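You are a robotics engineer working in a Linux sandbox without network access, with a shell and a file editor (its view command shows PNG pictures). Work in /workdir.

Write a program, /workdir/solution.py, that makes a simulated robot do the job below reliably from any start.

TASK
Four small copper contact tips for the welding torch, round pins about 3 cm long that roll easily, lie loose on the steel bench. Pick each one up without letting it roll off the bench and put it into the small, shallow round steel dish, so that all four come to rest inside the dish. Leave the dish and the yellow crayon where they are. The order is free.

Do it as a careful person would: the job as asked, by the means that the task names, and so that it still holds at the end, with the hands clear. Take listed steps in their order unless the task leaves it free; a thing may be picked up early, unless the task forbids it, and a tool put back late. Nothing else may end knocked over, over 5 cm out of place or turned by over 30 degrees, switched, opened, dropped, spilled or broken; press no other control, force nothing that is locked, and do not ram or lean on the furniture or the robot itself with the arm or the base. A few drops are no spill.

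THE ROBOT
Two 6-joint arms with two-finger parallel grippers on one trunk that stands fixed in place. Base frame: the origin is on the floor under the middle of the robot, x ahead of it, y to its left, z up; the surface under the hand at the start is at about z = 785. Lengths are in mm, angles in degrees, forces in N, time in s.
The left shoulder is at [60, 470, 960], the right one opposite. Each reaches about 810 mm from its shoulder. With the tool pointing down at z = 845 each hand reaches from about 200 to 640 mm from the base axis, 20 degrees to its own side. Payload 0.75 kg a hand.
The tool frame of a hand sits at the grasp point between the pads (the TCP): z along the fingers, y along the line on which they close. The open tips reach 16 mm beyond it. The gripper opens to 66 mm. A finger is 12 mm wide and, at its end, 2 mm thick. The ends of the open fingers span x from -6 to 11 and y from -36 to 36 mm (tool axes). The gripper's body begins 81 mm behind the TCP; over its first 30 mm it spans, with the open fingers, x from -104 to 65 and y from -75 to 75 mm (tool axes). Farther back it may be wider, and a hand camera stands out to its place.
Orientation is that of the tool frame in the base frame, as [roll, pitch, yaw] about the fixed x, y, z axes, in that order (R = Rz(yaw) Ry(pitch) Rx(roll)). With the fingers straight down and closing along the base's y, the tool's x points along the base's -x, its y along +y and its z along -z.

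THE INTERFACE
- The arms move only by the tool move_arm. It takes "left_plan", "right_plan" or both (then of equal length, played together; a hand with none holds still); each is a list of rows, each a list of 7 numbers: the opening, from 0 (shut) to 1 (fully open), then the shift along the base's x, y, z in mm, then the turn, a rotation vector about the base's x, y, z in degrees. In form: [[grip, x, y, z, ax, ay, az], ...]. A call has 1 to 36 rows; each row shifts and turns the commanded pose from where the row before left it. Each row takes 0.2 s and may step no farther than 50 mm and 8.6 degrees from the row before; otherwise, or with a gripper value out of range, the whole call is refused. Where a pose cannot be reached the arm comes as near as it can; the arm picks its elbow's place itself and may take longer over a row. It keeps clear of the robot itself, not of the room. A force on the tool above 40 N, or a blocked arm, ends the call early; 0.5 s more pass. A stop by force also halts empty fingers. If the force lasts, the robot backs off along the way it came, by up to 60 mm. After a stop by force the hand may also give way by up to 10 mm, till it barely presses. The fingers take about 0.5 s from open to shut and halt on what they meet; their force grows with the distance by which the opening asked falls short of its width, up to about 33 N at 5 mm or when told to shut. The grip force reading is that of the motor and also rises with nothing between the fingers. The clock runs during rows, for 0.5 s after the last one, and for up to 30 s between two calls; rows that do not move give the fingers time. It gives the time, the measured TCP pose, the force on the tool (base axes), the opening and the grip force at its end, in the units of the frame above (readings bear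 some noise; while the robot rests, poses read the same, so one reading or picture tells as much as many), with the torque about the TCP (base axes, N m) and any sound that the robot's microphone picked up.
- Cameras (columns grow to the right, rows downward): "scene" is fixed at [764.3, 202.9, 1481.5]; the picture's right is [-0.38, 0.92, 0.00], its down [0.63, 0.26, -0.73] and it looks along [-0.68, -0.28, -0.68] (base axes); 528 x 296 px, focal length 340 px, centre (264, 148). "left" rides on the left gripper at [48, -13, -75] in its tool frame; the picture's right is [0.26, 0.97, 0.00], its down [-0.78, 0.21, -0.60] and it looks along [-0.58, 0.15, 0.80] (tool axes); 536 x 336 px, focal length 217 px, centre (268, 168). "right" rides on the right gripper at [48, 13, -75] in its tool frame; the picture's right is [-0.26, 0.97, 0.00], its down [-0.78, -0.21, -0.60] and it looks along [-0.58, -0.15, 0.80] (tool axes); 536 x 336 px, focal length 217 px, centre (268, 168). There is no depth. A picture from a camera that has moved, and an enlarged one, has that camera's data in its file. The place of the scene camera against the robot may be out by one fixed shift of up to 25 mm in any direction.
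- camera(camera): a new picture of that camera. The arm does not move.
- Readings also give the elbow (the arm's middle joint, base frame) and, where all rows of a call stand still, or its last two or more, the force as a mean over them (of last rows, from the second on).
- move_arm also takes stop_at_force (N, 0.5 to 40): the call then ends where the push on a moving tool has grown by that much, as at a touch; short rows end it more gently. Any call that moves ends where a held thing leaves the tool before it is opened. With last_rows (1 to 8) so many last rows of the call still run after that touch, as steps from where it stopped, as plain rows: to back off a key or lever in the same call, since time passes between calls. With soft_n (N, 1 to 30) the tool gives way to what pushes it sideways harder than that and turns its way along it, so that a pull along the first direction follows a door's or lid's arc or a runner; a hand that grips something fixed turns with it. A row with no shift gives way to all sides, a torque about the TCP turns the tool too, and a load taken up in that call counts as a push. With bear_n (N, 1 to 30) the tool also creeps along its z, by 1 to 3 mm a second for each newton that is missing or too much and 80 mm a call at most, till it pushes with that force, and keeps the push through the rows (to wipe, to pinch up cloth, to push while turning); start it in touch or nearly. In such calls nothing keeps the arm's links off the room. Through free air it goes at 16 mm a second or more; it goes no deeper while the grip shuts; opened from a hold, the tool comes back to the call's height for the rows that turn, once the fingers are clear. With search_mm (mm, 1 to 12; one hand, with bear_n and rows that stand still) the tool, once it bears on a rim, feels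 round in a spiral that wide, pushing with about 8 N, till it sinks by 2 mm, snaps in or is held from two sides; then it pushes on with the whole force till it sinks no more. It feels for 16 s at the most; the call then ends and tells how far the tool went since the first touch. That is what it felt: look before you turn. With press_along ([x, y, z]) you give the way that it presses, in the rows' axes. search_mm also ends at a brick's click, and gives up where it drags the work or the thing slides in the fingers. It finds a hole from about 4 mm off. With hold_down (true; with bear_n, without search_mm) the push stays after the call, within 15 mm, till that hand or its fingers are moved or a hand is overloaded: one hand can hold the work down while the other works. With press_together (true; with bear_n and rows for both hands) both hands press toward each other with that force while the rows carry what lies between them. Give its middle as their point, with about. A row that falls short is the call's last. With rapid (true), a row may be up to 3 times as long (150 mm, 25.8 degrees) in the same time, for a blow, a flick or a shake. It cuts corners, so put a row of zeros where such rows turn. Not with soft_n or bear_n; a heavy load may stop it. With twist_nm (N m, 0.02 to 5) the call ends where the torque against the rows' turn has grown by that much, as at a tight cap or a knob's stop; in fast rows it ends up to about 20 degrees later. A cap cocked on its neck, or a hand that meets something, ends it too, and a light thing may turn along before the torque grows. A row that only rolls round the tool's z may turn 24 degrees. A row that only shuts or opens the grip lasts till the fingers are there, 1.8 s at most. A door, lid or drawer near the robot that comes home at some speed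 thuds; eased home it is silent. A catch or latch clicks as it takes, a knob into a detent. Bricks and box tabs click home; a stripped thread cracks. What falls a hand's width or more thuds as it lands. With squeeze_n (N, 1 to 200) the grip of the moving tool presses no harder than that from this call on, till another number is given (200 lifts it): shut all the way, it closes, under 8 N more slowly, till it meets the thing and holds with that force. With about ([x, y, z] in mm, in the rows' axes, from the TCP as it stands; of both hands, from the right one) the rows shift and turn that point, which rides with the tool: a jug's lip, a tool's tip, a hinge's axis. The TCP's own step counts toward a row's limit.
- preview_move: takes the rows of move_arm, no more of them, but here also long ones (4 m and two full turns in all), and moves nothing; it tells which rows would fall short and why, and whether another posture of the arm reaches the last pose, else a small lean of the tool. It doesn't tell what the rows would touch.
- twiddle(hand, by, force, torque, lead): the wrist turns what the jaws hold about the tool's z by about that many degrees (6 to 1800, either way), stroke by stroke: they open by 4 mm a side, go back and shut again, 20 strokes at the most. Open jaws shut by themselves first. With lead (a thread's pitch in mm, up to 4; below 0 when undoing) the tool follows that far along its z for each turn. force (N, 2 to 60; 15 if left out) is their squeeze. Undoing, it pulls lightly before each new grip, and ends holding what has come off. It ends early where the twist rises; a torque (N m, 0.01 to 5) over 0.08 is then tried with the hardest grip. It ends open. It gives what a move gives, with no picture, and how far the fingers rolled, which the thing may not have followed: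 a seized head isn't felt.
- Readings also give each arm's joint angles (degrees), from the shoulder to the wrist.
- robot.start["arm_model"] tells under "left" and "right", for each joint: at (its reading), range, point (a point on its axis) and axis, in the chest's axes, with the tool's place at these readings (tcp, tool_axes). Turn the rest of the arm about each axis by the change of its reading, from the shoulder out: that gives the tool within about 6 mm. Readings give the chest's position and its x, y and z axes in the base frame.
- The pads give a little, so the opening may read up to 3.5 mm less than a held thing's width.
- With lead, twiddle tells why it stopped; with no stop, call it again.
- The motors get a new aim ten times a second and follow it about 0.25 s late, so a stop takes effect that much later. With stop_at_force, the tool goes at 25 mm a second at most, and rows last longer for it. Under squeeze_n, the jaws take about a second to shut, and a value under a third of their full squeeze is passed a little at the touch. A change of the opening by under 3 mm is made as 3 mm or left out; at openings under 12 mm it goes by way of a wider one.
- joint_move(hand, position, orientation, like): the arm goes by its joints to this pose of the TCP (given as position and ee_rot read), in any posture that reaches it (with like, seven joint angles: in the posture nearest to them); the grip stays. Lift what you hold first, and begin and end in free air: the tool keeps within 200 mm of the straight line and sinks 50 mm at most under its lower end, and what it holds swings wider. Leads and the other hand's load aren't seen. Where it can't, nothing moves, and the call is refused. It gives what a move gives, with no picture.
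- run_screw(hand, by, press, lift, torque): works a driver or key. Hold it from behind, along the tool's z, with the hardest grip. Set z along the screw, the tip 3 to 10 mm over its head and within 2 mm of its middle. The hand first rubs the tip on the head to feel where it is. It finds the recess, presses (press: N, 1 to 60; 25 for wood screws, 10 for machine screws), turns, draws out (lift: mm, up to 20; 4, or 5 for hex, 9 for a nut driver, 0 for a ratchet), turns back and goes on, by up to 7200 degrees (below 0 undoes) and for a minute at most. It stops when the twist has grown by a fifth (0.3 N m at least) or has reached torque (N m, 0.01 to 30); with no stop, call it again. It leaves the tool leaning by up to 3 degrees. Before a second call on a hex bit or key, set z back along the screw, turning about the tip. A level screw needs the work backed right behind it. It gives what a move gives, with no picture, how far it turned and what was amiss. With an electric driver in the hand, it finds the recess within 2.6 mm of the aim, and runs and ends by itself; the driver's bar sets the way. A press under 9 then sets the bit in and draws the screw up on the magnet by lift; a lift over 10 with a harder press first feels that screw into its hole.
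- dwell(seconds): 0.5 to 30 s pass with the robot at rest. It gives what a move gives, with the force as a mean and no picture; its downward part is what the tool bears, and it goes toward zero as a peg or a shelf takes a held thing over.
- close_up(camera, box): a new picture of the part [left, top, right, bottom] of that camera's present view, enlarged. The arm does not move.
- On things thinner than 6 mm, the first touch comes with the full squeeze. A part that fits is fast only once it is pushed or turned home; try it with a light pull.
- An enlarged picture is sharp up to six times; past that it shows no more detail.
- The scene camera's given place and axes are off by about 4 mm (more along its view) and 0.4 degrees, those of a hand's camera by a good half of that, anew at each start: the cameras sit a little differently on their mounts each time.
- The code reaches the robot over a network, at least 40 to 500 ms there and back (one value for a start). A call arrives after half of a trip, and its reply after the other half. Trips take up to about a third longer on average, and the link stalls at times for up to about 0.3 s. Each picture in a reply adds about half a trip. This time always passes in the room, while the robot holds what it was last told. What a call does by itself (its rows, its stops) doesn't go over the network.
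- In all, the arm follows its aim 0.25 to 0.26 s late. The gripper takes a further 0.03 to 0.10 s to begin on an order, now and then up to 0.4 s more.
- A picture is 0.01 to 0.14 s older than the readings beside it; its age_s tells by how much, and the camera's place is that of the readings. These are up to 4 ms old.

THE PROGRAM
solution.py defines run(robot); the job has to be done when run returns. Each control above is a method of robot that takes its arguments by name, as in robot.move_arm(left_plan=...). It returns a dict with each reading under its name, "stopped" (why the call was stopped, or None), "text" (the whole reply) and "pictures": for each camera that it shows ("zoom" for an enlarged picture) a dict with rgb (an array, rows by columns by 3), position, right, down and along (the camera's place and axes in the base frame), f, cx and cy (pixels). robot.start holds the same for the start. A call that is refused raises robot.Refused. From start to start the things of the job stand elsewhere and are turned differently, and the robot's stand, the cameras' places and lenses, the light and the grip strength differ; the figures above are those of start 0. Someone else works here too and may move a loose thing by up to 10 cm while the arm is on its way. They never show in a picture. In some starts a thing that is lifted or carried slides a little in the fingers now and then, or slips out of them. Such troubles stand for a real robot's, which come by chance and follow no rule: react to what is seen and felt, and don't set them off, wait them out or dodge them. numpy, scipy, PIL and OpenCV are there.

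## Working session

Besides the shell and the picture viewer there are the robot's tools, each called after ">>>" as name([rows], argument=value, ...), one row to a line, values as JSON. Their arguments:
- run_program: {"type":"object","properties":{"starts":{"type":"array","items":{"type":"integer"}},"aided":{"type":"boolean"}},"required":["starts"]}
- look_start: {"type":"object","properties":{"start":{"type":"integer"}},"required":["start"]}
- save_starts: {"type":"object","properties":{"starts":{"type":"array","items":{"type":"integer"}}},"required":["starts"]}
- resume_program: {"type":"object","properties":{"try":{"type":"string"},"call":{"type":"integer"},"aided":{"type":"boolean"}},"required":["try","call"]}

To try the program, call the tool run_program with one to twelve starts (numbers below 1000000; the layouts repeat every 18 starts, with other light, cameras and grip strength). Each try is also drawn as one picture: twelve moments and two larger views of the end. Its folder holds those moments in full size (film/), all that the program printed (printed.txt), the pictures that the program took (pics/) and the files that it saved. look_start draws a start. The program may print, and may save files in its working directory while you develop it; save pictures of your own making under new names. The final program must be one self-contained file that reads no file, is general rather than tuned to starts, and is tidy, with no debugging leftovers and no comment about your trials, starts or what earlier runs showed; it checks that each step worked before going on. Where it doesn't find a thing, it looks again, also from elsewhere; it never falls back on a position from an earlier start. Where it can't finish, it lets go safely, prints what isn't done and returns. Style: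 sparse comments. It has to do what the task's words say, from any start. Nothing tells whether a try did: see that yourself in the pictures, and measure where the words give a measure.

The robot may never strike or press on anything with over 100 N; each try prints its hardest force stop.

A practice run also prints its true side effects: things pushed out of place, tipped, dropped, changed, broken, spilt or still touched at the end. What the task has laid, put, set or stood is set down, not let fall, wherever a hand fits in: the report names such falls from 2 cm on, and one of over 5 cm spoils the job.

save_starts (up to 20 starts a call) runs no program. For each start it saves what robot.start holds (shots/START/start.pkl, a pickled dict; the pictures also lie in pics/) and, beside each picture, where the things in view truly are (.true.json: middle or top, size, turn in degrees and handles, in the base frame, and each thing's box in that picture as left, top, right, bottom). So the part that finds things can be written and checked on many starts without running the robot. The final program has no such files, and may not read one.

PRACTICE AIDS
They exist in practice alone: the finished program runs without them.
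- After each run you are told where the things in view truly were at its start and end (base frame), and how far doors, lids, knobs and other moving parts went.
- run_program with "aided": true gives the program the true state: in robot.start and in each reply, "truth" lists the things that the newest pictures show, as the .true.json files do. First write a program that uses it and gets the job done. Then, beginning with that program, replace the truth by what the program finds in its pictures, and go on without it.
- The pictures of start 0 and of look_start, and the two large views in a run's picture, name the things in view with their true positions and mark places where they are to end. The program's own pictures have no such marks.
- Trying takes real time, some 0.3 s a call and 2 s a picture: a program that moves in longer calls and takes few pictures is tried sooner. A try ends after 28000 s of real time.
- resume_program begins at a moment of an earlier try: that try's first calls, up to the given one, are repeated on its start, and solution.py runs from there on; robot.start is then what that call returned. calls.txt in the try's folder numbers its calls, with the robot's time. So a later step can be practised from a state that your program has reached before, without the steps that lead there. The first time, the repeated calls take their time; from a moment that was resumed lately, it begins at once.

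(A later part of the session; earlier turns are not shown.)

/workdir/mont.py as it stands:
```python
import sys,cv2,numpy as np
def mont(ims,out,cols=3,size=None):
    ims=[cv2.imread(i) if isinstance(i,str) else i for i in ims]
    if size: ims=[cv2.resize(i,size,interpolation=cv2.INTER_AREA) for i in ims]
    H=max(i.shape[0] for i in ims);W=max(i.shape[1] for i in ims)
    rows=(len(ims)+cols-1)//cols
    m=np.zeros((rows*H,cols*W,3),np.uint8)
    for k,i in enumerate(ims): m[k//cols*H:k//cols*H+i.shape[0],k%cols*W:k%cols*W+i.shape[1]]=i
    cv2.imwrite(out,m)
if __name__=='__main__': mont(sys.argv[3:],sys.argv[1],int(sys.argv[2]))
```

```bash
cd /workdir && cat -n sol.py | sed -n '421,1000p'
```

```text
   421	
   422	    def rise(self, height, stride=20):
   423	        """Draw the fingers back along their length until they are this high over the bench."""
   424	        rotation = self.rotation
   425	        for _ in range(4):
   426	            missing = height - self.height
   427	            if missing < 3:
   428	                break
   429	            # Friction swallows the first part of a move that reverses the joints.
   430	            self.move(backed(UP * np.clip(self.push + 8, 0, 14), rotation, missing), stride=stride)
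   431	
   432	    def set_opening(self, opening, **options):
   433	        self.opening = opening
   434	        self.move(rest=3, **options)
   435	
   436	    def touch_down(self, target, rotation, overshoot):
   437	        """Creep down on a point until the fingers stop under a growing push; True if they do.
   438	
   439	        Joint friction swamps the force reading, so the touch is told mainly by the halt.
   440	        """
   441	        free_push, halts, waits = [SINKING_PUSH], 0, 0
   442	        for _ in range(60):
   443	            before = self.tip[2]
   444	            height = before - target[2]
   445	            if height < -overshoot:
   446	                return False
   447	            shift, turn = self.error(backed(target, rotation, height), rotation)
   448	            drop = 3.0 if height > 7 else 1.5
   449	            if 4 < height < 10 and length(shift[:2]) > 1.5 and waits < 5:
   450	                drop, waits = 0.0, waits + 1
   451	            level = max(np.median(free_push), SINKING_PUSH - 1)
   452	            slack = max(level - 5 - self.push, 0)  # left in the joints from rising
   453	            gain = 0.0 if halts else 0.8
   454	            step = backed(gain * np.clip(shift * [1, 1, 0], -4, 4) - slack * UP, rotation, -drop)
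   455	            self.move(step, 0.6 * gain * turn)
   456	            if before - self.tip[2] > 0.45 * max(drop, 1):
   457	                free_push.append(self.push)
   458	                halts = 0
   459	            elif drop and self.push > level + 1:
   460	                halts += 1
   461	            if (halts >= 2 and self.push > level + 4) or (halts and self.push > level + 9):
   462	                if self.push > level + 7:
   463	                    self.move(UP * min((self.push - level - 4) / 3, 4))
   464	                return True
   465	        return False
   466	
   467	    def park(self):
   468	        if not self.parked:
   469	            self.rise(LOOK_HEIGHT)
   470	            self.opening = FULL_GAP
   471	            self.go(np.array([235, np.sign(self.shoulder[1]) * 330, BENCH + 280]), tool_rotation(0), within=30)
   472	            self.parked = True
   473	
   474	    def look(self, point=None, zoom=1, calibrate=False):
   475	        """A hand camera picture, enlarged around a point if one is given, with the fingers masked."""
   476	        if point is None:
   477	            picture = self.robot.camera(camera=self.name)["pictures"][self.name]
   478	        else:
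   479	            frame = View(self.robot.start["pictures"][self.name])
   480	            frame.eye = self.position + self.rotation @ self.camera_place
   481	            frame.axes = self.camera_axes @ self.rotation.T
   482	            box = frame.box(frame.project(point), zoom)
   483	            picture = self.robot.close_up(camera=self.name, box=box)["pictures"]["zoom"]
   484	        view = View(picture)
   485	        self.rotation = Rotation.from_matrix(view.axes.T @ self.camera_axes).as_matrix()
   486	        self.position = view.eye - self.rotation @ self.camera_place
   487	        if calibrate:
   488	            offset, quality = camera_offset(view, self.position, self.rotation, self.gap)
   489	            if quality > 0.55:
   490	                self.camera_offsets.append(offset)
   491	        if self.camera_offsets:
   492	            view.eye += self.rotation @ np.median(self.camera_offsets, axis=0)
   493	        for side in (-1, 1):
   494	            view.hide(self.position + np.r_[finger(self.gap, side, 0), finger(self.gap, side, 72)] @ self.rotation.T)
   495	        view.eye -= self.height_error * UP
   496	        return view
   497	
   498	
   499	@dataclass
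   500	class Grasp:
   501	    turn: float  # of the tool from the pin's axis: across the pin, or end to end
   502	    lean: float
   503	    roll: float
   504	    width: float
   505	    opening: float
   506	    cost: float
   507	    room: float = 0.0
   508	
   509	    def rotation(self, pin):
   510	        return tool_rotation(pin.angle + self.turn, self.lean, self.roll)
   511	
   512	    def point(self, pin, height=0):
   513	        """Where the fingertips' middle is as their lowest corner meets the bench, or this high on the way there."""
   514	        rotation = self.rotation(pin)
   515	        lift = abs(rotation[2, :2]) @ [4.5, self.opening / 2 + 2]
   516	        return backed(at_height(pin.xy, BENCH + PIN_RADIUS), rotation, lift + height - PIN_RADIUS)
   517	
   518	    def placed(self, pin, points):
   519	        return self.point(pin) + (points - TIP) @ self.rotation(pin).T
   520	
   521	    def clearance(self, pin, dishes, clutter):
   522	        """Room left between the hand and the dish, by any estimate of it, or low things on the bench."""
   523	        def fingers(heights):
   524	            corners = np.array([finger(self.opening, side, h) for h in heights for side in (-1, 1)])
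   525	            return self.placed(pin, np.linspace(corners, np.roll(corners, 1, axis=1), 4).reshape(-1, 3))
   526	
   527	        points = np.r_[fingers(range(0, 70, 5)), self.placed(pin, HOUSING) - 5 * UP]
   528	        height = points[:, 2] - BENCH
   529	        wall = np.interp(height, [0, FLOOR_HEIGHT, RIM_HEIGHT], [FLOOR_RADIUS, FLOOR_RADIUS + 3, RIM_RADIUS + 2])
   530	        beside, above = length(points[:, None, :2] - dishes).min(1) - wall, height - RIM_HEIGHT - 2
   531	        room = np.where(above > 0, np.hypot(np.maximum(beside, 0), above), beside).min()
   532	        if len(clutter):
   533	            room = min(room, length(fingers((0, 8))[:, None, :2] - clutter).min() - 1)
   534	        return room
   535	
   536	
   537	def grasps():
   538	    """All ways to take a pin, the plainest first."""
   539	    tilts = itertools.product((0, 8, -8, 14, -14, 20, -20, 26), (0, 10, -10, 20, -20))
   540	    options = []
   541	    for (lean, roll), quarter, slack in itertools.product(tilts, range(4), (17, 10)):
   542	        endwise = quarter % 2
   543	        if not (endwise and roll):
   544	            width = PIN_LENGTH if endwise else 2 * PIN_RADIUS
   545	            cost = abs(lean) / 4 + abs(roll) / 2.5 + 8 * endwise + (17 - slack) / 3
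   546	            options.append(Grasp(quarter * np.pi / 2, lean, roll, width, width + slack, cost))
   547	    return sorted(options, key=lambda grasp: grasp.cost)
   548	
   549	
   550	def choose_grasp(arm, pin, dishes, clutter, failed):
   551	    """The plainest grasp in reach that keeps the hand clear and the pin in sight, and is unlike those that failed."""
   552	    best, outward = None, arm.outward(pin.xy)
   553	    for grasp in grasps():
   554	        if best and grasp.cost > best.cost:
   555	            break
   556	        tip, rotation, yaw = grasp.point(pin), grasp.rotation(pin), pin.angle + grasp.turn
   557	        stretch, lowest = arm.stretch(tip, rotation), grasp.placed(pin, HOUSING)[:, 2].min() - BENCH
   558	        if abs(wrap(yaw - outward)) > MAX_TWIST or stretch > FULL_REACH or lowest < 30:
   559	            continue
   560	        grasp.room = grasp.clearance(pin, dishes, clutter)
   561	        sight = min(view_past_rim(arm.eye(tip, rotation), pin, dish) for dish in dishes)
   562	        alike = sum(np.exp(-(Rotation.from_matrix(rotation @ r.T).magnitude() / 0.35) ** 2) for r in failed)
   563	        grasp.cost += (abs(wrap(yaw - outward / 2)) + max(stretch - EASY_REACH, 0) / 5 + 2 * max(7 - grasp.room, 0)
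   564	                       + 5 * max(6 - sight, 0) + max(STOCK_HEIGHT - lowest, 0) / 2
   565	                       + alike * (4 + max(7 - grasp.room, 0)))
   566	        if grasp.room > -20 and (not best or grasp.cost < best.cost):
   567	            best = grasp
   568	    return best
   569	
   570	
   571	# The job
   572	
   573	class Job:
   574	    def __init__(self, robot):
   575	        self.robot = robot
   576	        self.arms = [Arm(robot, name) for name in ("left", "right")]
   577	        self.scene_shift = np.zeros(2)
   578	        self.dish = None
   579	        self.loose = []
   580	        self.contents = []  # pins in the dish, from its centre
   581	        self.crayon = np.zeros((0, 2))
   582	        self.failures = []  # place of the pin, rotation of the hand
   583	
   584	    def scene(self, box=None):
   585	        if box is None:
   586	            picture = self.robot.camera(camera="scene")["pictures"]["scene"]
   587	        else:
   588	            picture = self.robot.close_up(camera="scene", box=box)["pictures"]["zoom"]
   589	        view = View(picture, at_height(self.scene_shift, 0))
   590	        for arm in self.arms:
   591	            view.hide(arm.hull())
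   592	        return view
   593	
   594	    def correct_scene(self, error):
   595	        """Shift what the scene camera tells by the error found on reaching a pin."""
   596	        self.scene_shift, self.dish, self.crayon = self.scene_shift + error, self.dish + error, self.crayon + error
   597	        self.loose = [pin.shifted(error) for pin in self.loose]
   598	        self.failures = [(xy + error, rotation) for xy, rotation in self.failures]
   599	
   600	    def engage(self, arm):
   601	        for other in self.arms:
   602	            if other is not arm:
   603	                other.park()
   604	
   605	    def failed_at(self, pin):
   606	        return [rotation for xy, rotation in self.failures if length(pin.xy - xy) < 20]
   607	
   608	    def note_loose(self, pins):
   609	        tries = MAX_TRIES if len(self.contents) < PIN_COUNT else 2
   610	        self.loose = [pin for pin in distinct(pins) if len(self.failed_at(pin)) < tries]
   611	
   612	    def note_contents(self, view):
   613	        pins = find_pins(view, self.dish - 75, self.dish + 75, 0.6, self.dish)
   614	        self.contents = [pin.shifted(-self.dish) for pin in pins]
   615	
   616	    def note_dish(self, view, near, radius):
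   617	        found = find_dish(view, near - radius, near + radius)
   618	        if found is not None:
   619	            self.dish = found
   620	        return found is not None
   621	
   622	    def survey(self):
   623	        """Find the dish, what lies in it and what is still on the bench, with the arms out of the way."""
   624	        self.engage(None)
   625	        whole = self.scene()
   626	        dish = find_dish(whole, WORK_LOW, WORK_HIGH, least_seen=0.6)
   627	        if dish is not None:
   628	            near = self.scene(whole.box(whole.project(at_height(dish, BENCH + 25)), 3.5))
   629	            finer = find_dish(near, dish - 20, dish + 20, least_seen=0.6)
   630	            self.dish = dish if finer is None else finer
   631	            self.note_contents(near)
   632	        elif self.dish is None:
   633	            self.sweep()
   634	            self.engage(None)
   635	            if self.dish is None:
   636	                raise Setback("the dish is nowhere to be seen")
   637	        pins, crayon, span = [], [np.zeros((0, 2))], whole.size / 3
   638	        for pixel in itertools.product(*(np.linspace(s / 2, 2.5 * s, 4) for s in span)):
   639	            inner = whole.locate(pixel + span * np.mgrid[-1:2, -1:2].reshape(2, -1).T / 3, BENCH)
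   640	            if ((inner > WORK_LOW) & (inner < WORK_HIGH)).all(1).any():
   641	                view = self.scene(whole.box(np.array(pixel), 3))
   642	                view.hide_dish(self.dish)
   643	                pins += find_pins(view, WORK_LOW, WORK_HIGH)
   644	                crayon.append(find_crayon(view, WORK_LOW, WORK_HIGH))
   645	        self.note_loose(pins)
   646	        self.crayon = np.concatenate(crayon)
   647	
   648	    def hover(self, arm, xy, height, yaw):
   649	        arm.rise(LOOK_HEIGHT)
   650	        arm.opening = FULL_GAP
   651	        arm.go(*arm.pose_over(at_height(xy, BENCH), height, yaw), within=15)
   652	
   653	    def pins_near(self, view, near, radius, dish_seen):
   654	        """Pins on the bench in a hand camera's view, given where that camera saw the dish."""
   655	        if dish_seen is not None:
   656	            view.hide_dish(dish_seen, doubt=4)
   657	        elif self.dish is not None:
   658	            view.hide_dish(self.dish, doubt=25)
   659	        return find_pins(view, np.maximum(near - radius, WORK_LOW), np.minimum(near + radius, WORK_HIGH))
   660	
   661	    def count_from_above(self):
   662	        """Look into the dish with a hand camera, from a few sides, and keep the fullest count."""
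   663	        arm = min(self.arms, key=lambda a: length(a.shoulder[:2] - self.dish))
   664	        self.engage(arm)
   665	        best = self.contents
   666	        for turn, back in ((0, 0), (1.0, 30), (-1.0, 30)):
   667	            yaw = arm.outward(self.dish) + turn
   668	            self.hover(arm, self.dish - back * heading(yaw), 150, yaw)
   669	            if self.note_dish(arm.look(), self.dish, 100):
   670	                self.note_contents(arm.look(at_height(self.dish, BENCH + FLOOR_HEIGHT), 2))
   671	                best = max(best, self.contents, key=len)
   672	            if len(best) >= PIN_COUNT:
   673	                break
   674	        self.contents = best
   675	
   676	    def sweep(self):
   677	        """Search the bench with the hand cameras until a loose tip and the dish are known."""
   678	        route = [(x, 100) for x in (250, 335, 420, 505)] + [(x, 360) for x in (520, 430, 340, 250)]
   679	        for arm, (x, y) in itertools.product(self.arms, route):
   680	            spot = np.array([x, y * np.sign(arm.shoulder[1])])
   681	            self.engage(arm)
   682	            self.hover(arm, spot, 210, 0)
   683	            dish = find_dish(arm.look(), spot - 200, spot + 200)
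   684	            if self.dish is None:
   685	                self.dish = dish
   686	            views = [arm.look(at_height(spot + [10, across], BENCH), 2) for across in (-90, 90)]
   687	            self.note_loose([pin for view in views for pin in self.pins_near(view, spot, 200, dish)])
   688	            if self.loose and self.dish is not None:
   689	                return
   690	
   691	    def serves_dish(self, arm):
   692	        return arm.reaches(at_height(self.dish - 15 * heading(arm.outward(self.dish)), BENCH + FLOOR_HEIGHT))
   693	
   694	    def choose_arm(self, pin):
   695	        def cost(arm):
   696	            grasp = choose_grasp(arm, pin, [self.dish], [], self.failed_at(pin))
   697	            to_pin, to_dish = (length(xy - arm.shoulder[:2]) for xy in (pin.xy, self.dish))
   698	            return ((grasp.cost if grasp else 999) + (to_pin + max(to_dish - 600, 0)) / 30
   699	                    + 20 * (not self.serves_dish(arm)))
   700	        return min(self.arms, key=cost)
   701	
   702	    def viewpoint(self, arm, pin, height):
   703	        """Where to aim, and at what yaw, to see a pin from above: along it, unless the dish would hide it."""
   704	        outward = arm.outward(pin.xy)
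   705	        wish = pin.angle + len(self.failed_at(pin)) * np.pi / 3
   706	
   707	        def cost(option):
   708	            aim, yaw = option
   709	            sight = view_past_rim(arm.eye(*arm.pose_over(at_height(aim, BENCH), height, yaw)), pin, self.dish)
   710	            return (abs(wrap(yaw - wish, np.pi)) + abs(wrap(yaw - outward / 2)) / 4
   711	                    + (pin.xy - aim) @ heading(yaw) / 40 + max(20 - sight, 0) / 3)
   712	
   713	        yaws = [yaw for yaw in wish + np.arange(12) * np.pi / 6 if abs(wrap(yaw - outward)) < MAX_TWIST]
   714	        return min(((pin.xy + ahead * heading(yaw), yaw) for yaw in yaws for ahead in (0.1 * height, -15)), key=cost)
   715	
   716	    def approach(self, arm, guess):
   717	        """Find the pin afresh from above; returns it and the points of low things around it, from its middle."""
   718	        for height, zoom in ((LOOK_HEIGHT, 2), (220, 1.6)):
   719	            aim, yaw = self.viewpoint(arm, guess, height)
   720	            self.hover(arm, aim, height, yaw)
   721	            whole = arm.look(calibrate=True)
   722	            dish = find_dish(whole, guess.xy - 170, guess.xy + 170)
   723	            pins = self.pins_near(arm.look(at_height(guess.xy, BENCH), zoom), guess.xy, 130, dish)
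   724	            if pins:
   725	                break
   726	        else:
   727	            raise Setback("a tip is not found where it was seen")
   728	
   729	        def mismatch(pin):
   730	            shift = pin.xy - guess.xy
   731	            agreeing = sum(length(seen.xy - other.xy - shift) < 15 for seen in pins for other in self.loose)
   732	            return length(shift) + 30 * abs(wrap(pin.angle - guess.angle, np.pi)) - 30 * agreeing
   733	
   734	        pin = min(pins, key=mismatch)
   735	        others = distinct(pins + [other.shifted(scene_error(pin, guess)) for other in self.loose])
   736	        clutter = [other.points() for other in others if length(other.xy - pin.xy) > 7.5]
   737	        return pin, np.concatenate([find_crayon(whole, pin.xy - 80, pin.xy + 80)] + clutter) - pin.xy
   738	
   739	    def sight(self, arm, pin, tolerance, zoom):
   740	        view = arm.look(at_height(pin.xy, BENCH) * 0.7 + arm.tip * 0.3, zoom)
   741	        pins = find_pins(view, pin.xy - tolerance - 25, pin.xy + tolerance + 25, 0.5)
   742	        pins = [p for p in pins if length(p.xy - pin.xy) < tolerance and abs(wrap(p.angle - pin.angle, np.pi)) < 0.5]
   743	        if not pins:
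   744	            raise Setback("a tip is not seen under the fingers")
   745	        found = min(pins, key=lambda p: length(p.xy - pin.xy))
   746	        return Pin(found.xy, pin.angle + wrap(found.angle - pin.angle, np.pi), found.score)
   747	
   748	    def descend(self, arm, grasp, pin, height):
   749	        arm.opening = grasp.opening
   750	        if not arm.go(grasp.point(pin, height), grasp.rotation(pin), within=4 + height / 10, stride=5 + height / 3):
   751	            raise Setback("the fingers met something on the way down")
   752	
   753	    def line_up(self, arm, guess):
   754	        """Bring the fingers just over the pin, making sure of the dish's place before they pass its rim."""
   755	        pin, clutter = self.approach(arm, guess)
   756	        dishes = [self.dish + scene_error(pin, guess)]
   757	        for _ in range(3):
   758	            grasp = choose_grasp(arm, pin, dishes, pin.xy + clutter, self.failed_at(guess))
   759	            if not grasp:
   760	                break
   761	            arm.rise(80)
   762	            self.descend(arm, grasp, pin, 80)
   763	            self.descend(arm, grasp, pin, 52)
   764	            dish_seen = find_dish(arm.look(calibrate=True), pin.xy - 150, pin.xy + 150)
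   765	            pin = self.sight(arm, pin, 28, 2)
   766	            self.note_dish(self.scene(), self.dish, 120)
   767	            dishes = [self.dish + scene_error(pin, guess)] + ([] if dish_seen is None else [dish_seen])
   768	            if grasp.clearance(pin, dishes, pin.xy + clutter) > min(grasp.room, 7) - 5:
   769	                # Close by the dish, come down farther out and then in from the side, so as not to land on the rim.
   770	                detour = 7 - grasp.clearance(pin, dishes, [])
   771	                for height in (52, 17) if detour > 3 else ():
   772	                    self.descend(arm, grasp, pin.shifted(detour * heading(bearing(pin.xy - dishes[-1]))), height)
   773	                self.descend(arm, grasp, pin, 15)
   774	                return self.sight(arm, pin, 14, 2.5), grasp
   775	        raise Setback("there is no way in for the fingers at a tip")
   776	
   777	    def pick(self, arm, guess):
   778	        arm.height_error = np.clip(arm.height_error, -1.5, 1.5)
   779	        pin, grasp = self.line_up(arm, guess)
   780	        for allowed in (2.2, 2.2, 2.8, 3.5):
   781	            touched = arm.touch_down(grasp.point(pin), grasp.rotation(pin), overshoot=12)
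   782	            excess = arm.tip[2] - grasp.point(pin)[2]
   783	            if not touched or excess > 9:
   784	                raise Setback("the fingers did not come down on the bench")
   785	            arm.height_error += excess
   786	            pin = self.sight(arm, pin, 12, 3)
   787	            along, across = abs((grasp.point(pin) - arm.tip)[:2] @ heading(arm.yaw + np.array([0, np.pi / 2])))
   788	            if along < allowed and across < (grasp.opening - grasp.width) / 2 - 1.5:
   789	                break
   790	            # A high touch may have been on the pin itself.
   791	            arm.height_error = min(arm.height_error, 2.5)
   792	            arm.rise(14, stride=10)
   793	        else:
   794	            raise Setback("the fingers would not centre on a tip")
   795	        arm.set_opening(0, squeeze_n=SQUEEZE)
   796	        if not grasp.width - 3.5 < arm.gap < grasp.width + 2.5:
   797	            raise Setback("the fingers missed a tip")
   798	        arm.held_width = grasp.width
   799	        self.correct_scene(scene_error(pin, guess))
   800	        return pin
   801	
   802	    def free_spot(self, arm):
   803	        """A place on the dish's floor, from its centre, that is well away from the other tips."""
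   804	        yaw = arm.outward(self.dish)
   805	
   806	        def merit(spot):
   807	            footprint = np.r_[Pin(spot, yaw).points(), Pin(spot, yaw + np.pi / 2).points()]
   808	            room = min([pin.distance(footprint).min() for pin in self.contents] + [14])
   809	            point = at_height(self.dish + spot, BENCH + FLOOR_HEIGHT)
   810	            tip, rotation = arm.pose_over(point, RIM_HEIGHT - FLOOR_HEIGHT, yaw)
   811	            overreach = max(arm.stretch(point, rotation) - EASY_REACH, 0)
   812	            near_wall = max(length(tip[:2] - self.dish) - 27, 0)
   813	            return 2 * room - 0.3 * abs(length(spot) - 22) - 0.6 * length((tip - point)[:2]) - overreach - 3 * near_wall
   814	
   815	        return max((spot for radius in (5, 14, 22, 27) for spot in circle((0, 0), radius, 16)), key=merit)
   816	
   817	    def carry(self, arm, xy, level):
   818	        """Bring the held pin over a point of a surface at this level; returns the point."""
   819	        # Unless the hand has just been rising, it sags as it sets off.
   820	        height = np.clip(arm.height + 5, CARRY_HEIGHT, 100)
   821	        arm.rise(height, stride=15)
   822	        point = at_height(xy, BENCH + level)
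   823	        arm.go(*arm.pose_over(point, height - level, arm.outward(xy)), within=28, stride=30)
   824	        return point
   825	
   826	    def lay(self, arm, point):
   827	        """Lower the held pin on to a surface and let go; False, and still holding, if none is felt there."""
   828	        tip, rotation = arm.pose_over(point, 18, arm.outward(point[:2]))
   829	        arm.go(tip, rotation, within=7, tries=2, stride=15)
   830	        if not arm.touch_down(point, rotation, overshoot=7) or arm.tip[2] > point[2] + 14:
   831	            return False
   832	        opening, arm.held_width = arm.held_width + 9, 0.0
   833	        arm.set_opening(opening)
   834	        arm.rise(LOOK_HEIGHT)
   835	        return True
   836	
   837	    def relocate_dish(self, arm):
   838	        if self.note_dish(arm.look(), self.dish, 110) or self.note_dish(self.scene(), self.dish, 120):
   839	            return
   840	        arm.rise(170)
   841	        if not self.note_dish(arm.look(), self.dish, 150) and not self.note_dish(self.scene(), self.dish, 150):
   842	            raise Setback("the dish is no longer where it was seen")
   843	
   844	    def deliver(self, arm):
   845	        for _ in range(5):
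   846	            if not self.serves_dish(arm):
   847	                return self.hand_over(arm)
   848	            spot = self.free_spot(arm)
   849	            self.carry(arm, self.dish + spot, FLOOR_HEIGHT)
   850	            self.relocate_dish(arm)
   851	            point = at_height(self.dish + spot, BENCH + FLOOR_HEIGHT)
   852	            laid = Pin(spot, arm.yaw + np.pi / 2 * (arm.held_width == PIN_LENGTH))
   853	            over_spot = length(arm.tip - backed(point, arm.rotation, arm.tip[2] - point[2])) < 30 and arm.height < 130
   854	            if over_spot and self.lay(arm, point):
   855	                return self.contents.append(laid)
   856	        raise Setback("the dish's floor could not be felt")
   857	
   858	    def hand_over(self, arm):
   859	        """Lay the held pin on a clear part of the bench that the other arm reaches too."""
   860	        def cost(xy):
   861	            room = min([length(xy - self.dish) - RIM_RADIUS] + [pin.distance(xy) for pin in self.loose]
   862	                       + list(length(self.crayon - xy)))
   863	            return max(length(xy - a.shoulder[:2]) for a in self.arms) + 10 * max(60 - room, 0)
   864	
   865	        xy = min(np.mgrid[330.0:470:10, -200:201:10].reshape(2, -1).T, key=cost)
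   866	        if not self.lay(arm, self.carry(arm, xy, 0)):
   867	            raise Setback("the bench could not be felt")
   868	        self.loose.append(Pin(xy, arm.yaw))
   869	
   870	    def recover(self, arm, home):
   871	        """After a setback, put back what is held and get the fingers clear."""
   872	        for _ in range(3):
   873	            try:
   874	                if arm.held_width and self.lay(arm, self.carry(arm, home, 0)):
   875	                    return
   876	                if not arm.held_width:
   877	                    if arm.opening == 0 and arm.height < 10:
   878	                        arm.set_opening(arm.gap + 12)
   879	                    return arm.rise(LOOK_HEIGHT)
   880	            except (Setback, self.robot.Refused) as setback:
   881	                print(f"Setback: {setback}")
   882	
   883	    def transfer(self, guess):
   884	        arm = self.choose_arm(guess)
   885	        home = guess.xy
   886	        try:
   887	            self.engage(arm)
   888	            home = self.pick(arm, guess).xy
   889	            self.deliver(arm)
   890	            return True
   891	        except (Setback, self.robot.Refused) as setback:
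   892	            print(f"Setback: {setback}")
   893	            if not isinstance(setback, Dropped):
   894	                self.failures.append((home, arm.rotation))
   895	            self.recover(arm, home)
   896	            return False
   897	
   898	    def work(self):
   899	        """Look, move what is found and look again, until nothing is left; returns the count in the dish."""
   900	        for _ in range(30):
   901	            try:
   902	                self.survey()
   903	                if not self.loose and len(self.contents) < PIN_COUNT:
   904	                    self.count_from_above()
   905	                    if len(self.contents) < PIN_COUNT:
   906	                        self.sweep()
   907	                if not self.loose:
   908	                    self.engage(None)
   909	                    break
   910	                while self.loose:
   911	                    self.loose.sort(key=lambda pin: (len(self.failed_at(pin)), self.choose_arm(pin).parked))
   912	                    if not self.transfer(self.loose.pop(0)):
   913	                        break
   914	            except (Setback, self.robot.Refused) as setback:
   915	                print(f"Setback: {setback}")
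   916	        return len(self.contents)
   917	
   918	
   919	def run(robot):
   920	    count = Job(robot).work()
   921	    if count >= PIN_COUNT:
   922	        print("All four contact tips are in the dish.")
   923	    else:
   924	        print(f"Not done: only {count} of {PIN_COUNT} contact tips are seen in the dish.")
```

```bash
cd /workdir && cat harness.py; cat mk.sh; cat brief.sh; cat inj_near.py; cat showp.py; ls runs | tail -20
```

```text
# ---- debug harness ----
import pickle as _pk, functools as _ft, traceback as _tb, time as _time
_LOG=[]; _DBG=open('dbg.txt','w'); _depth=[0]
def _d(*a): print(' '*_depth[0],*a,file=_DBG,flush=True)
np.set_printoptions(precision=1,suppress=True,linewidth=200)
_stack=[]
class _Proxy:
    def __init__(s,r): s._r=r; s.start=r.start; s.Refused=r.Refused
    def __getattr__(s,n):
        f=getattr(s._r,n)
        def g(**k):
            r=f(**k)
            if n=='move_arm':
                h='left' if 'left_plan' in k else 'right'; rows=np.array(k[h+'_plan'])
                _d(h[0],r['time_s'],len(rows),rows[:,1:4].sum(0),'->',r[h+'_position'],r[h+'_ee_rot'],'F',r[h+'_contact_force'][2],'g',r[h+'_finger_gap'],(r['stopped'] or '')[:100],'THUD' if 'heard' in r['text'] else '')
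                _LOG.append(('move',h,tuple(_stack),rows,None,{a:b for a,b in r.items() if a!='text'}))
            else:
                _d('pic',sum(e[0]=='pic' for e in _LOG),k)
                _LOG.append(('pic',k['camera'],tuple(_stack),list(r['pictures'].values())[0],r.get('truth'),k))
            return r
        return g
def _short(x):
    if isinstance(x,Grasp): return f'G(q{round(x.turn/1.57)} l{x.lean} r{x.roll} o{x.opening:.0f} room{x.room:.0f})'
    if isinstance(x,Pin): return f'Pin({x.xy} {np.degrees(x.angle):.0f} s{x.score:.2f})'
    if isinstance(x,(list,tuple)): return '['+','.join(_short(y) for y in x)+']'
    if isinstance(x,np.ndarray) and x.size>6: return f'arr{x.shape}'
    return str(x)
def _wrap(owner,name):
    f=owner[name] if isinstance(owner,dict) else getattr(owner,name)
    def g(*a,**k):
        _stack.append(name)
        quiet=isinstance(owner,dict)
        if not quiet: _d('>',name); _depth[0]+=1
        try:
            r=f(*a,**k)
            if r is not None and (name!='choose_grasp' or 'line_up' in _stack): _d('=',name,_short(r))
            _LOG.append(('call',name,tuple(_stack),_short(r)))
            if name=='survey': _d('SURVEY',a[0].dish,'loose',_short(a[0].loose),'in',_short(a[0].contents))
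            if name=='sight':
                arm=a[1]; _d('OFFSET',(r.xy-arm.tip[:2])@np.array([heading(arm.yaw),heading(arm.yaw+np.pi/2)]).T,'h',round(arm.tip[2]-BENCH,1),'herr',round(arm.height_error,1))
            return r
        except Exception as e:
            _d('!',name,repr(e)[:100]); raise
        finally:
            _stack.pop()
            if not quiet: _depth[0]-=1
    if isinstance(owner,dict): owner[name]=g
    else: setattr(owner,name,g)
for _n in 'survey count_from_above sweep approach line_up sight pick carry lay relocate_dish deliver hand_over recover transfer'.split(): _wrap(Job,_n)
for _n in 'touch_down park'.split(): _wrap(Arm,_n)
for _n in 'find_pins find_dish camera_offset choose_grasp'.split(): _wrap(globals(),_n)
_run=run
#INJECT
def run(robot):
    _LOG.append(('start',robot.start))
    try: _run(_Proxy(robot))
    finally: _pk.dump(_LOG,open('log.pkl','wb'))
#!/bin/bash
# mk.sh [inject file]
cd /workdir
if [ -n "$1" ]; then (cat sol.py; sed "/^#INJECT/r $1" harness.py) > solution.py; else cat sol.py harness.py > solution.py; fi
python3 -c "import ast;ast.parse(open('solution.py').read())"
#!/bin/bash
for d in "$@"; do echo "== $d"; grep -E "SURVEY|OFFSET|!|THUD|> (count|sweep|hand_over)|= (lay|choose)" /workdir/runs/$d/dbg.txt | sed -E 's/Grasp\(turn=([0-9.]{1,4})[0-9]*/G(\1/; s/width=//; s/opening=//; s/Pin//g; s/  +/ /g; s/([0-9]\.[0-9]{2})[0-9]+/\1/g; s/OFFSET //; s/herr/e/' | awk '/^ ?\[/{printf "%s;", $0; next} /choose/{printf "%s", $0; next} {print}' | cut -c1-330; done
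_work=Job.work
_DIST=DISTS
def work(self):
    self.survey()
    key=int(abs(self.robot.start['left_position'][0])*10)
    D=_DIST[key%len(_DIST)]
    pin=sorted(self.loose,key=lambda p:length(p.xy-self.dish))[WHICH]
    for _ in range(3):
        todo=length(pin.xy-self.dish)-D
        if todo<4: break
        u=heading(bearing(pin.xy-self.dish))
        arm=min(self.arms,key=lambda a:length(a.shoulder[:2]-self.dish-u*(todo+60)))
        self.engage(arm); self.hover(arm,self.dish,80,arm.outward(self.dish)); self.note_dish(arm.look(),self.dish,100)
        rot=arm.rotation; arm.set_opening(0)
        arm.go(at_height(self.dish+u*35,BENCH+32),rot,within=4,stride=15)
        for d in np.linspace(55,62+todo,4):
            arm.go(at_height(self.dish+u*d,BENCH+30),rot,within=2.5,tries=5,stride=6)
        arm.go(at_height(self.dish+u*(todo+25),BENCH+40),rot,within=10,stride=10); arm.rise(110)
        self.survey()
    _d('! NEAR',round(length(pin.xy-self.dish)),'want',D,'angle to radial',round(np.degrees(wrap(pin.angle-bearing(pin.xy-self.dish),np.pi))))
    _ch=Job.survey
    _n=[0]
    def only(s):
        _ch(s); s.loose=[p for p in s.loose if length(p.xy-s.dish)<115]
        if not s.loose and s.contents: s.contents=[Pin(np.zeros(2),0)]*4
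    Job.survey=only
    _nl=Job.note_loose
    def nl(s,pins): _nl(s,[p for p in pins if length(p.xy-s.dish)<125])
    Job.note_loose=nl
    return _work(self)
Job.work=work
import sys,cv2,numpy as np
from util import *
L=[e for e in load(sys.argv[1]) if e[0]=='pic']
ims=[]
for k in sys.argv[2:]:
    im=cv2.resize(bgr(L[int(k)]),(536,336)); cv2.putText(im,k,(5,20),0,0.6,(0,255,0),2); ims.append(im)
mont(ims,'/tmp/m.png',3 if len(ims)!=4 else 2)
007_start20
007_start21
007_start23
007_start25
007_start26
007_start28
007_start29
007_start30
008_start26
008_start28
009_start25
009_start30
010_start21
010_start25
010_start28
010_start29
011_start21
011_start25
011_start28
011_start30
```

```bash
cd /workdir && ./brief.sh 011_start28 011_start30; cat runs/011_start28/printed.txt; cat util.py
```

```text
== 011_start28
 SURVEY [346.2 -6.2] loose [([447. 163.8] 11 s0.83),([322.7 178. ] 167 s0.76),([ 397.9 -190.6] 349 s0.68),([ 325.5 -139.3] 109 s0.64)] in []
 SURVEY [328.8 -57.5] loose [([447. 163.7] 11 s0.81),([322.8 178. ] 167 s0.78),([ 397.8 -190.5] 349 s0.69)] in []
 SURVEY [328.8 -63.8] loose [([447.1 163.7] 11 s0.82),([322.7 177.9] 167 s0.79),([ 397.8 -190.5] 350 s0.68)] in []
 ! NEAR 76 want 76 angle to radial 21
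 SURVEY [328.8 -63.8] loose [] in []
 > count_from_above
 > sweep
== 011_start30
 SURVEY [322.5 -68.4] loose [([ 422.8 -244.3] 47 s0.79),([ 484.6 -108.3] 84 s0.79),([395.7 88.9] 261 s0.75),([406.9 219.1] 87 s0.73)] in []
 SURVEY [351.2 -62.2] loose [([ 422.8 -244.3] 47 s0.79),([ 484.6 -108.4] 84 s0.79),([395.7 88.8] 261 s0.75),([406.9 219.1] 87 s0.72)] in []
 SURVEY [410. -79.7] loose [([ 422.8 -244.3] 47 s0.79),([395.7 88.8] 261 s0.76),([ 484.7 -108.5] 83 s0.74),([407. 219.] 87 s0.73)] in []
 ! NEAR 80 want 80 angle to radial -75
 SURVEY [410. -79.7] loose [([ 484.7 -108.5] 83 s0.74)] in []
 = choose_grasp G(q0 l14 r20 o17 room-5) [12.7 24.6] h 48.8 e 0.0; = choose_grasp G(q3 l-14 r0 o45 room-18) [-5.3 11.4] h 55.2 e 0.0; ! sight Setback('a tip is not seen under the fingers')
 ! line_up Setback('a tip is not seen under the fingers')
 ! pick Setback('a tip is not seen under the fingers')
 SURVEY [410. -79.7] loose [([ 484.7 -108.5] 83 s0.74)] in []
 = choose_grasp G(q0 l14 r20 o17 room-5) [11.3 25. ] h 55.9 e 0.0; = choose_grasp G(q3 l-14 r0 o45 room-15) [-13.4 14. ] h 32.5 e 0.0; [ 3.8 10.3] h 17.2 e 0.0; [-7.1 -1.7] h 1.4 e -1.6; ! sight Setback('a tip is not seen under the fingers')
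 ! pick Setback('a tip is not seen under the fingers')
 SURVEY [402.5 -77.2] loose [([ 481. -108.6] 83 s0.75)] in []
 = choose_grasp G(q0 l14 r20 o17 room-0) [ 8. 26.3] h 58.9 e -1.5; = choose_grasp G(q1 l14 r0 o45 room-20) [11.2 -7.4] h 52.9 e -1.5; [ 5.4 -1.3] h 18.7 e -1.5; [2. 1.9] h 1.3 e -2.4; [0.9 1.8] h 1.0 e -2.3; ! pick Setback('the fingers missed a tip')
 SURVEY [401.2 -77.2] loose [([476.2 -98.4] 82 s0.72)] in []
 = choose_grasp G(q0 l14 r20 o17 room-7) [ 9.9 26.6] h 56.1 e -1.5; = choose_grasp G(q3 l-14 r0 o45 room-15) [-8. 11.] h 45.5 e -1.5; ! sight Setback('a tip is not seen under the fingers')
 ! line_up Setback('a tip is not seen under the fingers')
 ! pick Setback('a tip is not seen under the fingers')
 SURVEY [401.2 -77.2] loose [([473.8 -96.7] 85 s0.69)] in []
 = choose_grasp G(q0 l14 r20 o17 room-10) [11.2 24.6] h 52.3 e -1.5; ! line_up Setback('there is no way in for the fingers at a tip')
 ! pick Setback('there is no way in for the fingers at a tip')
 SURVEY [401.2 -77.2] loose [] in []
 > count_from_above
 > sweep
Not done: only 0 of 4 contact tips are seen in the dish.
import pickle,cv2,numpy as np
from mont import mont
def load(d): return pickle.load(open(f'/workdir/runs/{d}/log.pkl','rb'))
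def pics(d,tags):
    return [e for e in load(d) if e[0]=='pic' and e[2] in tags]
def bgr(e): return np.ascontiguousarray(e[3]['rgb'][:,:,::-1])
def proj(c,P):
    d=np.asarray(P,float)-c['position']; z=d@c['along']
    return np.stack([c['cx']+c['f']*(d@c['right'])/z,c['cy']+c['f']*(d@c['down'])/z],-1)
def ortho(c,x0,x1,y0,y1,res,z):
    X,Y=np.meshgrid(np.arange(x0,x1,res),np.arange(y0,y1,res),indexing='ij')
    uv=(proj(c,np.dstack([X,Y,np.full_like(X,z)]))-0.5).astype(np.float32)
    return cv2.remap(c['rgb'],uv[...,0],uv[...,1],cv2.INTER_LINEAR)
```

```bash
cd /workdir && grep -n -E "NEAR|pic |find_|SURVEY|> " runs/011_start28/dbg.txt | sed -n '60,220p' | cut -c1-170
```

```text
60:  > park
61:  > park
62:   r 46.9 9 [-101.1 -228.8  169.8] -> [242.9, -323.1, 1099.7] [-178.9, 2.0, -179.5] F 2.8 g 66.0  
63:  pic 14 {'camera': 'scene'}
64:  = find_dish [327.5 -57.5]
65:  pic 15 {'camera': 'scene', 'box': [170, 133, 321, 218]}
66:  = find_dish [328.8 -57.5]
67:  = find_pins []
68:  pic 16 {'camera': 'scene', 'box': [0, 66, 176, 164]}
69:  = find_pins []
70:  pic 17 {'camera': 'scene', 'box': [0, 132, 176, 230]}
71:  = find_pins []
72:  pic 18 {'camera': 'scene', 'box': [0, 197, 176, 296]}
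73:  = find_pins []
74:  pic 19 {'camera': 'scene', 'box': [117, 66, 293, 164]}
75:  = find_pins []
76:  pic 20 {'camera': 'scene', 'box': [117, 132, 293, 230]}
77:  = find_pins [Pin([ 397.8 -190.5] 349 s0.69)]
78:  pic 21 {'camera': 'scene', 'box': [117, 197, 293, 296]}
79:  = find_pins []
80:  pic 22 {'camera': 'scene', 'box': [235, 66, 411, 164]}
81:  = find_pins []
82:  pic 23 {'camera': 'scene', 'box': [235, 132, 411, 230]}
83:  = find_pins [Pin([322.8 178. ] 167 s0.78)]
84:  pic 24 {'camera': 'scene', 'box': [235, 197, 411, 296]}
85:  = find_pins [Pin([447.  163.7] 11 s0.81),Pin([322.9 177.9] 167 s0.76)]
86:  pic 25 {'camera': 'scene', 'box': [352, 132, 528, 230]}
87:  = find_pins []
88:  pic 26 {'camera': 'scene', 'box': [352, 197, 528, 296]}
89:  = find_pins []
90:  SURVEY [328.8 -57.5] loose [Pin([447.  163.7] 11 s0.81),Pin([322.8 178. ] 167 s0.78),Pin([ 397.8 -190.5] 349 s0.69)] in []
91: > park
92: r 61.8 10 [  87.8  268.5 -218.7] -> [328.6, -61.5, 879.6] [179.3, 0.1, -123.6] F -0.3 g 66.0  
93: pic 27 {'camera': 'right'}
94: = find_dish [331.6 -68.4]
95: r 63.8 4 [0. 0. 0.] -> [328.6, -60.3, 879.4] [179.2, 0.1, -123.3] F 3.7 g 0.0  
96: r 65.6 6 [  3.7 -40.2 -46.4] -> [328.8, -100.7, 822.7] [179.3, -1.4, -123.6] F -2.5 g 0.0  
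97: r 66.5 2 [ 3.5  0.2 10.3] -> [332.6, -101.2, 829.1] [179.3, -0.4, -123.6] F -5.2 g 0.0  
98: r 68.1 5 [ -1.1 -19.3   1.9] -> [331.7, -120.6, 833.5] [179.2, 0.4, -123.6] F -4.7 g 0.0  
99: r 69.1 2 [-0.2  0.1 -2.5] -> [332.6, -120.9, 833.7] [179.4, 0.4, -123.6] F -5.0 g 0.0  
100: r 70.0 2 [-1.1  0.4 -2.7] -> [331.1, -120.0, 833.6] [179.4, 0.4, -123.7] F -2.3 g 0.0  
101: r 71.0 2 [ 0.4 -0.5 -2.6] -> [330.8, -120.4, 834.0] [179.4, 0.2, -123.7] F -1.8 g 0.0  
102: r 71.9 2 [ 0.7 -0.1 -3. ] -> [331.5, -120.0, 834.6] [179.4, 0.3, -123.7] F 0.6 g 0.0  
103: r 73.1 3 [-0.2 -4.8 -3.6] -> [334.2, -121.5, 834.2] [179.2, 0.6, -123.7] F 4.3 g 0.0  
104: r 74.0 2 [-2.9 -3.3 -3.2] -> [331.4, -125.2, 830.3] [179.2, -0.1, -123.7] F 2.7 g 0.0  
105: r 75.0 2 [-0.2 -3.9  0.7] -> [330.0, -127.7, 828.0] [179.1, -0.4, -123.7] F 1.9 g 0.0  
106: r 76.0 2 [ 1.2 -1.4  3. ] -> [329.8, -130.7, 825.1] [179.1, -0.5, -123.6] F -2.6 g 0.0  
107: r 77.1 3 [1.4 1.6 5.9] -> [329.9, -131.5, 825.5] [179.3, -0.7, -123.5] F -8.9 g 0.0  
108: r 78.3 3 [1.3 2.4 5.5] -> [331.3, -131.2, 830.4] [179.5, -0.2, -123.4] F -6.9 g 0.0  
109: r 79.2 2 [-0.3 -2.2  0.6] -> [331.5, -131.0, 832.3] [179.5, 0.0, -123.6] F -4.7 g 0.0  
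110: r 80.2 2 [-0.5 -2.4 -1.3] -> [331.3, -133.7, 831.2] [179.2, 0.4, -123.7] F -4.0 g 0.0  
111: r 81.8 5 [ 1.1 37.3  9.8] -> [334.4, -97.5, 853.6] [179.3, 1.7, -123.7] F 0.2 g 0.0  
112: r 82.9 3 [ -2.    1.1 -12.6] -> [332.2, -96.6, 840.7] [179.5, -0.3, -123.6] F 0.4 g 0.0  
113: r 84.3 4 [ 0.7 -0.  78.7] -> [332.5, -96.4, 900.0] [179.3, -2.4, -123.6] F -8.3 g 0.0  
114: r 85.0 1 [ 0.1 -0.  10.8] -> [332.7, -96.5, 910.8] [179.3, -2.5, -123.6] F -8.7 g 0.0  
115: > survey
116:  > park
117:  > park
118:   r 87.4 9 [ -94.2 -233.5  170.2] -> [243.7, -323.5, 1100.8] [-179.2, 2.2, -179.7] F 3.5 g 66.0  
119:  pic 28 {'camera': 'scene'}
120:  = find_dish [328.8 -63.8]
121:  pic 29 {'camera': 'scene', 'box': [168, 132, 318, 217]}
122:  = find_dish [328.8 -63.8]
123:  = find_pins []
124:  pic 30 {'camera': 'scene', 'box': [0, 66, 176, 164]}
125:  = find_pins []
126:  pic 31 {'camera': 'scene', 'box': [0, 132, 176, 230]}
127:  = find_pins []
128:  pic 32 {'camera': 'scene', 'box': [0, 197, 176, 296]}
129:  = find_pins []
130:  pic 33 {'camera': 'scene', 'box': [117, 66, 293, 164]}
131:  = find_pins []
132:  pic 34 {'camera': 'scene', 'box': [117, 132, 293, 230]}
133:  = find_pins [Pin([ 397.8 -190.5] 350 s0.68)]
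134:  pic 35 {'camera': 'scene', 'box': [117, 197, 293, 296]}
135:  = find_pins []
136:  pic 36 {'camera': 'scene', 'box': [235, 66, 411, 164]}
137:  = find_pins []
138:  pic 37 {'camera': 'scene', 'box': [235, 132, 411, 230]}
139:  = find_pins [Pin([322.7 177.9] 167 s0.79)]
140:  pic 38 {'camera': 'scene', 'box': [235, 197, 411, 296]}
141:  = find_pins [Pin([447.1 163.7] 11 s0.82),Pin([322.9 178. ] 166 s0.75)]
142:  pic 39 {'camera': 'scene', 'box': [352, 132, 528, 230]}
143:  = find_pins []
144:  pic 40 {'camera': 'scene', 'box': [352, 197, 528, 296]}
145:  = find_pins []
146:  SURVEY [328.8 -63.8] loose [Pin([447.1 163.7] 11 s0.82),Pin([322.7 177.9] 167 s0.79),Pin([ 397.8 -190.5] 350 s0.68)] in []
147: ! NEAR 76 want 76 angle to radial 21
148: > survey
149:  > park
150:  > park
151:  pic 41 {'camera': 'scene'}
152:  = find_dish [328.8 -63.8]
153:  pic 42 {'camera': 'scene', 'box': [168, 132, 318, 217]}
154:  = find_dish [328.8 -63.8]
155:  = find_pins []
156:  pic 43 {'camera': 'scene', 'box': [0, 66, 176, 164]}
157:  = find_pins []
158:  pic 44 {'camera': 'scene', 'box': [0, 132, 176, 230]}
159:  = find_pins []
160:  pic 45 {'camera': 'scene', 'box': [0, 197, 176, 296]}
161:  = find_pins []
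162:  pic 46 {'camera': 'scene', 'box': [117, 66, 293, 164]}
163:  = find_pins []
164:  pic 47 {'camera': 'scene', 'box': [117, 132, 293, 230]}
165:  = find_pins [Pin([ 397.7 -190.5] 349 s0.69)]
166:  pic 48 {'camera': 'scene', 'box': [117, 197, 293, 296]}
167:  = find_pins []
168:  pic 49 {'camera': 'scene', 'box': [235, 66, 411, 164]}
169:  = find_pins []
170:  pic 50 {'camera': 'scene', 'box': [235, 132, 411, 230]}
171:  = find_pins [Pin([322.8 178. ] 167 s0.78)]
172:  pic 51 {'camera': 'scene', 'box': [235, 197, 411, 296]}
173:  = find_pins [Pin([447.2 163.7] 11 s0.82),Pin([322.8 177.9] 167 s0.75)]
174:  pic 52 {'camera': 'scene', 'box': [352, 132, 528, 230]}
175:  = find_pins []
176:  pic 53 {'camera': 'scene', 'box': [352, 197, 528, 296]}
177:  = find_pins []
178:  SURVEY [328.8 -63.8] loose [] in []
179: > count_from_above
180:  > park
181:  r 113.2 9 [  87.   262.7 -149.8] -> [327.7, -66.6, 951.7] [179.6, 0.1, -124.4] F -3.5 g 66.0  
182:  pic 54 {'camera': 'right'}
183:  = find_dish [330.7 -73.1]
184:  pic 55 {'camera': 'right', 'box': [126, 0, 394, 168]}
185:  = find_pins []
186:  r 116.3 9 [ 14.9 -31.5  -0.9] -> [341.4, -95.3, 935.2] [177.4, -0.5, -66.8] F 0.4 g 66.0  
187:  r 117.3 2 [-0.3 -2.2 15.8] -> [342.2, -98.2, 951.8] [-180.0, 0.3, -66.6] F 1.4 g 66.0  
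188:  pic 56 {'camera': 'right'}
189:  = find_dish [329.4 -75.5]
190:  pic 57 {'camera': 'right', 'box': [141, 11, 409, 179]}
191:  = find_pins []
192:  r 121.7 16 [-36.6  24.4  -1. ] -> [305.4, -75.1, 963.8] [-177.1, 0.8, 178.5] F -4.0 g 66.0  
193:  pic 58 {'camera': 'right'}
194:  = find_dish [328.2 -76.7]
195:  pic 59 {'camera': 'right', 'box': [147, 2, 415, 170]}
196:  = find_pins []
197: > sweep
198:  > park
199:   r 124.7 9 [ -67.  -255.   116.6] -> [242.4, -324.9, 1082.2] [-179.9, -0.4, 180.0] F 4.2 g 66.0  
200:  l 126.8 8 [  12.5 -228.8  -75.8] -> [249.4, 104.4, 1010.1] [-179.9, 0.4, 180.0] F -4.0 g 66.0  
201:  pic 60 {'camera': 'left'}
202:  = find_dish [336.3 -88.8]
203:  pic 61 {'camera': 'left', 'box': [57, 0, 325, 168]}
204:  pic 62 {'camera': 'left', 'box': [196, 0, 464, 168]}
205:  = find_pins [Pin([329.3 153.6] 166 s0.79)]
206:  = find_pins [Pin([329.3 153.5] 166 s0.79)]
207:  > park
208:  l 129.9 4 [89.  -4.1  1.2] -> [338.1, 98.2, 1010.1] [179.9, 0.3, -179.9] F -5.5 g 66.0  
209:  pic 63 {'camera': 'left'}
210:  = find_dish [339.1 -88.8]
211:  pic 64 {'camera': 'left', 'box': [62, 0, 330, 168]}
212:  pic 65 {'camera': 'left', 'box': [201, 0, 469, 168]}
213:  = find_pins [Pin([332.3 154.6] 165 s0.85),Pin([455.2 137.6] 9 s0.76)]
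214:  = find_pins [Pin([332.3 154.6] 165 s0.85),Pin([455.2 137.6] 10 s0.77)]
215:  > park
216:  l 132.5 3 [77.  10.5  0.9] -> [414.7, 108.8, 1010.9] [-177.8, 1.4, 179.8] F -5.4 g 66.0  
217:  pic 66 {'camera': 'left'}
218:  pic 67 {'camera': 'left', 'box': [62, 0, 330, 168]}
219:  pic 68 {'camera': 'left', 'box': [199, 0, 467, 168]}
220:  = find_pins [Pin([458.1 139.5] 9 s0.82)]
```

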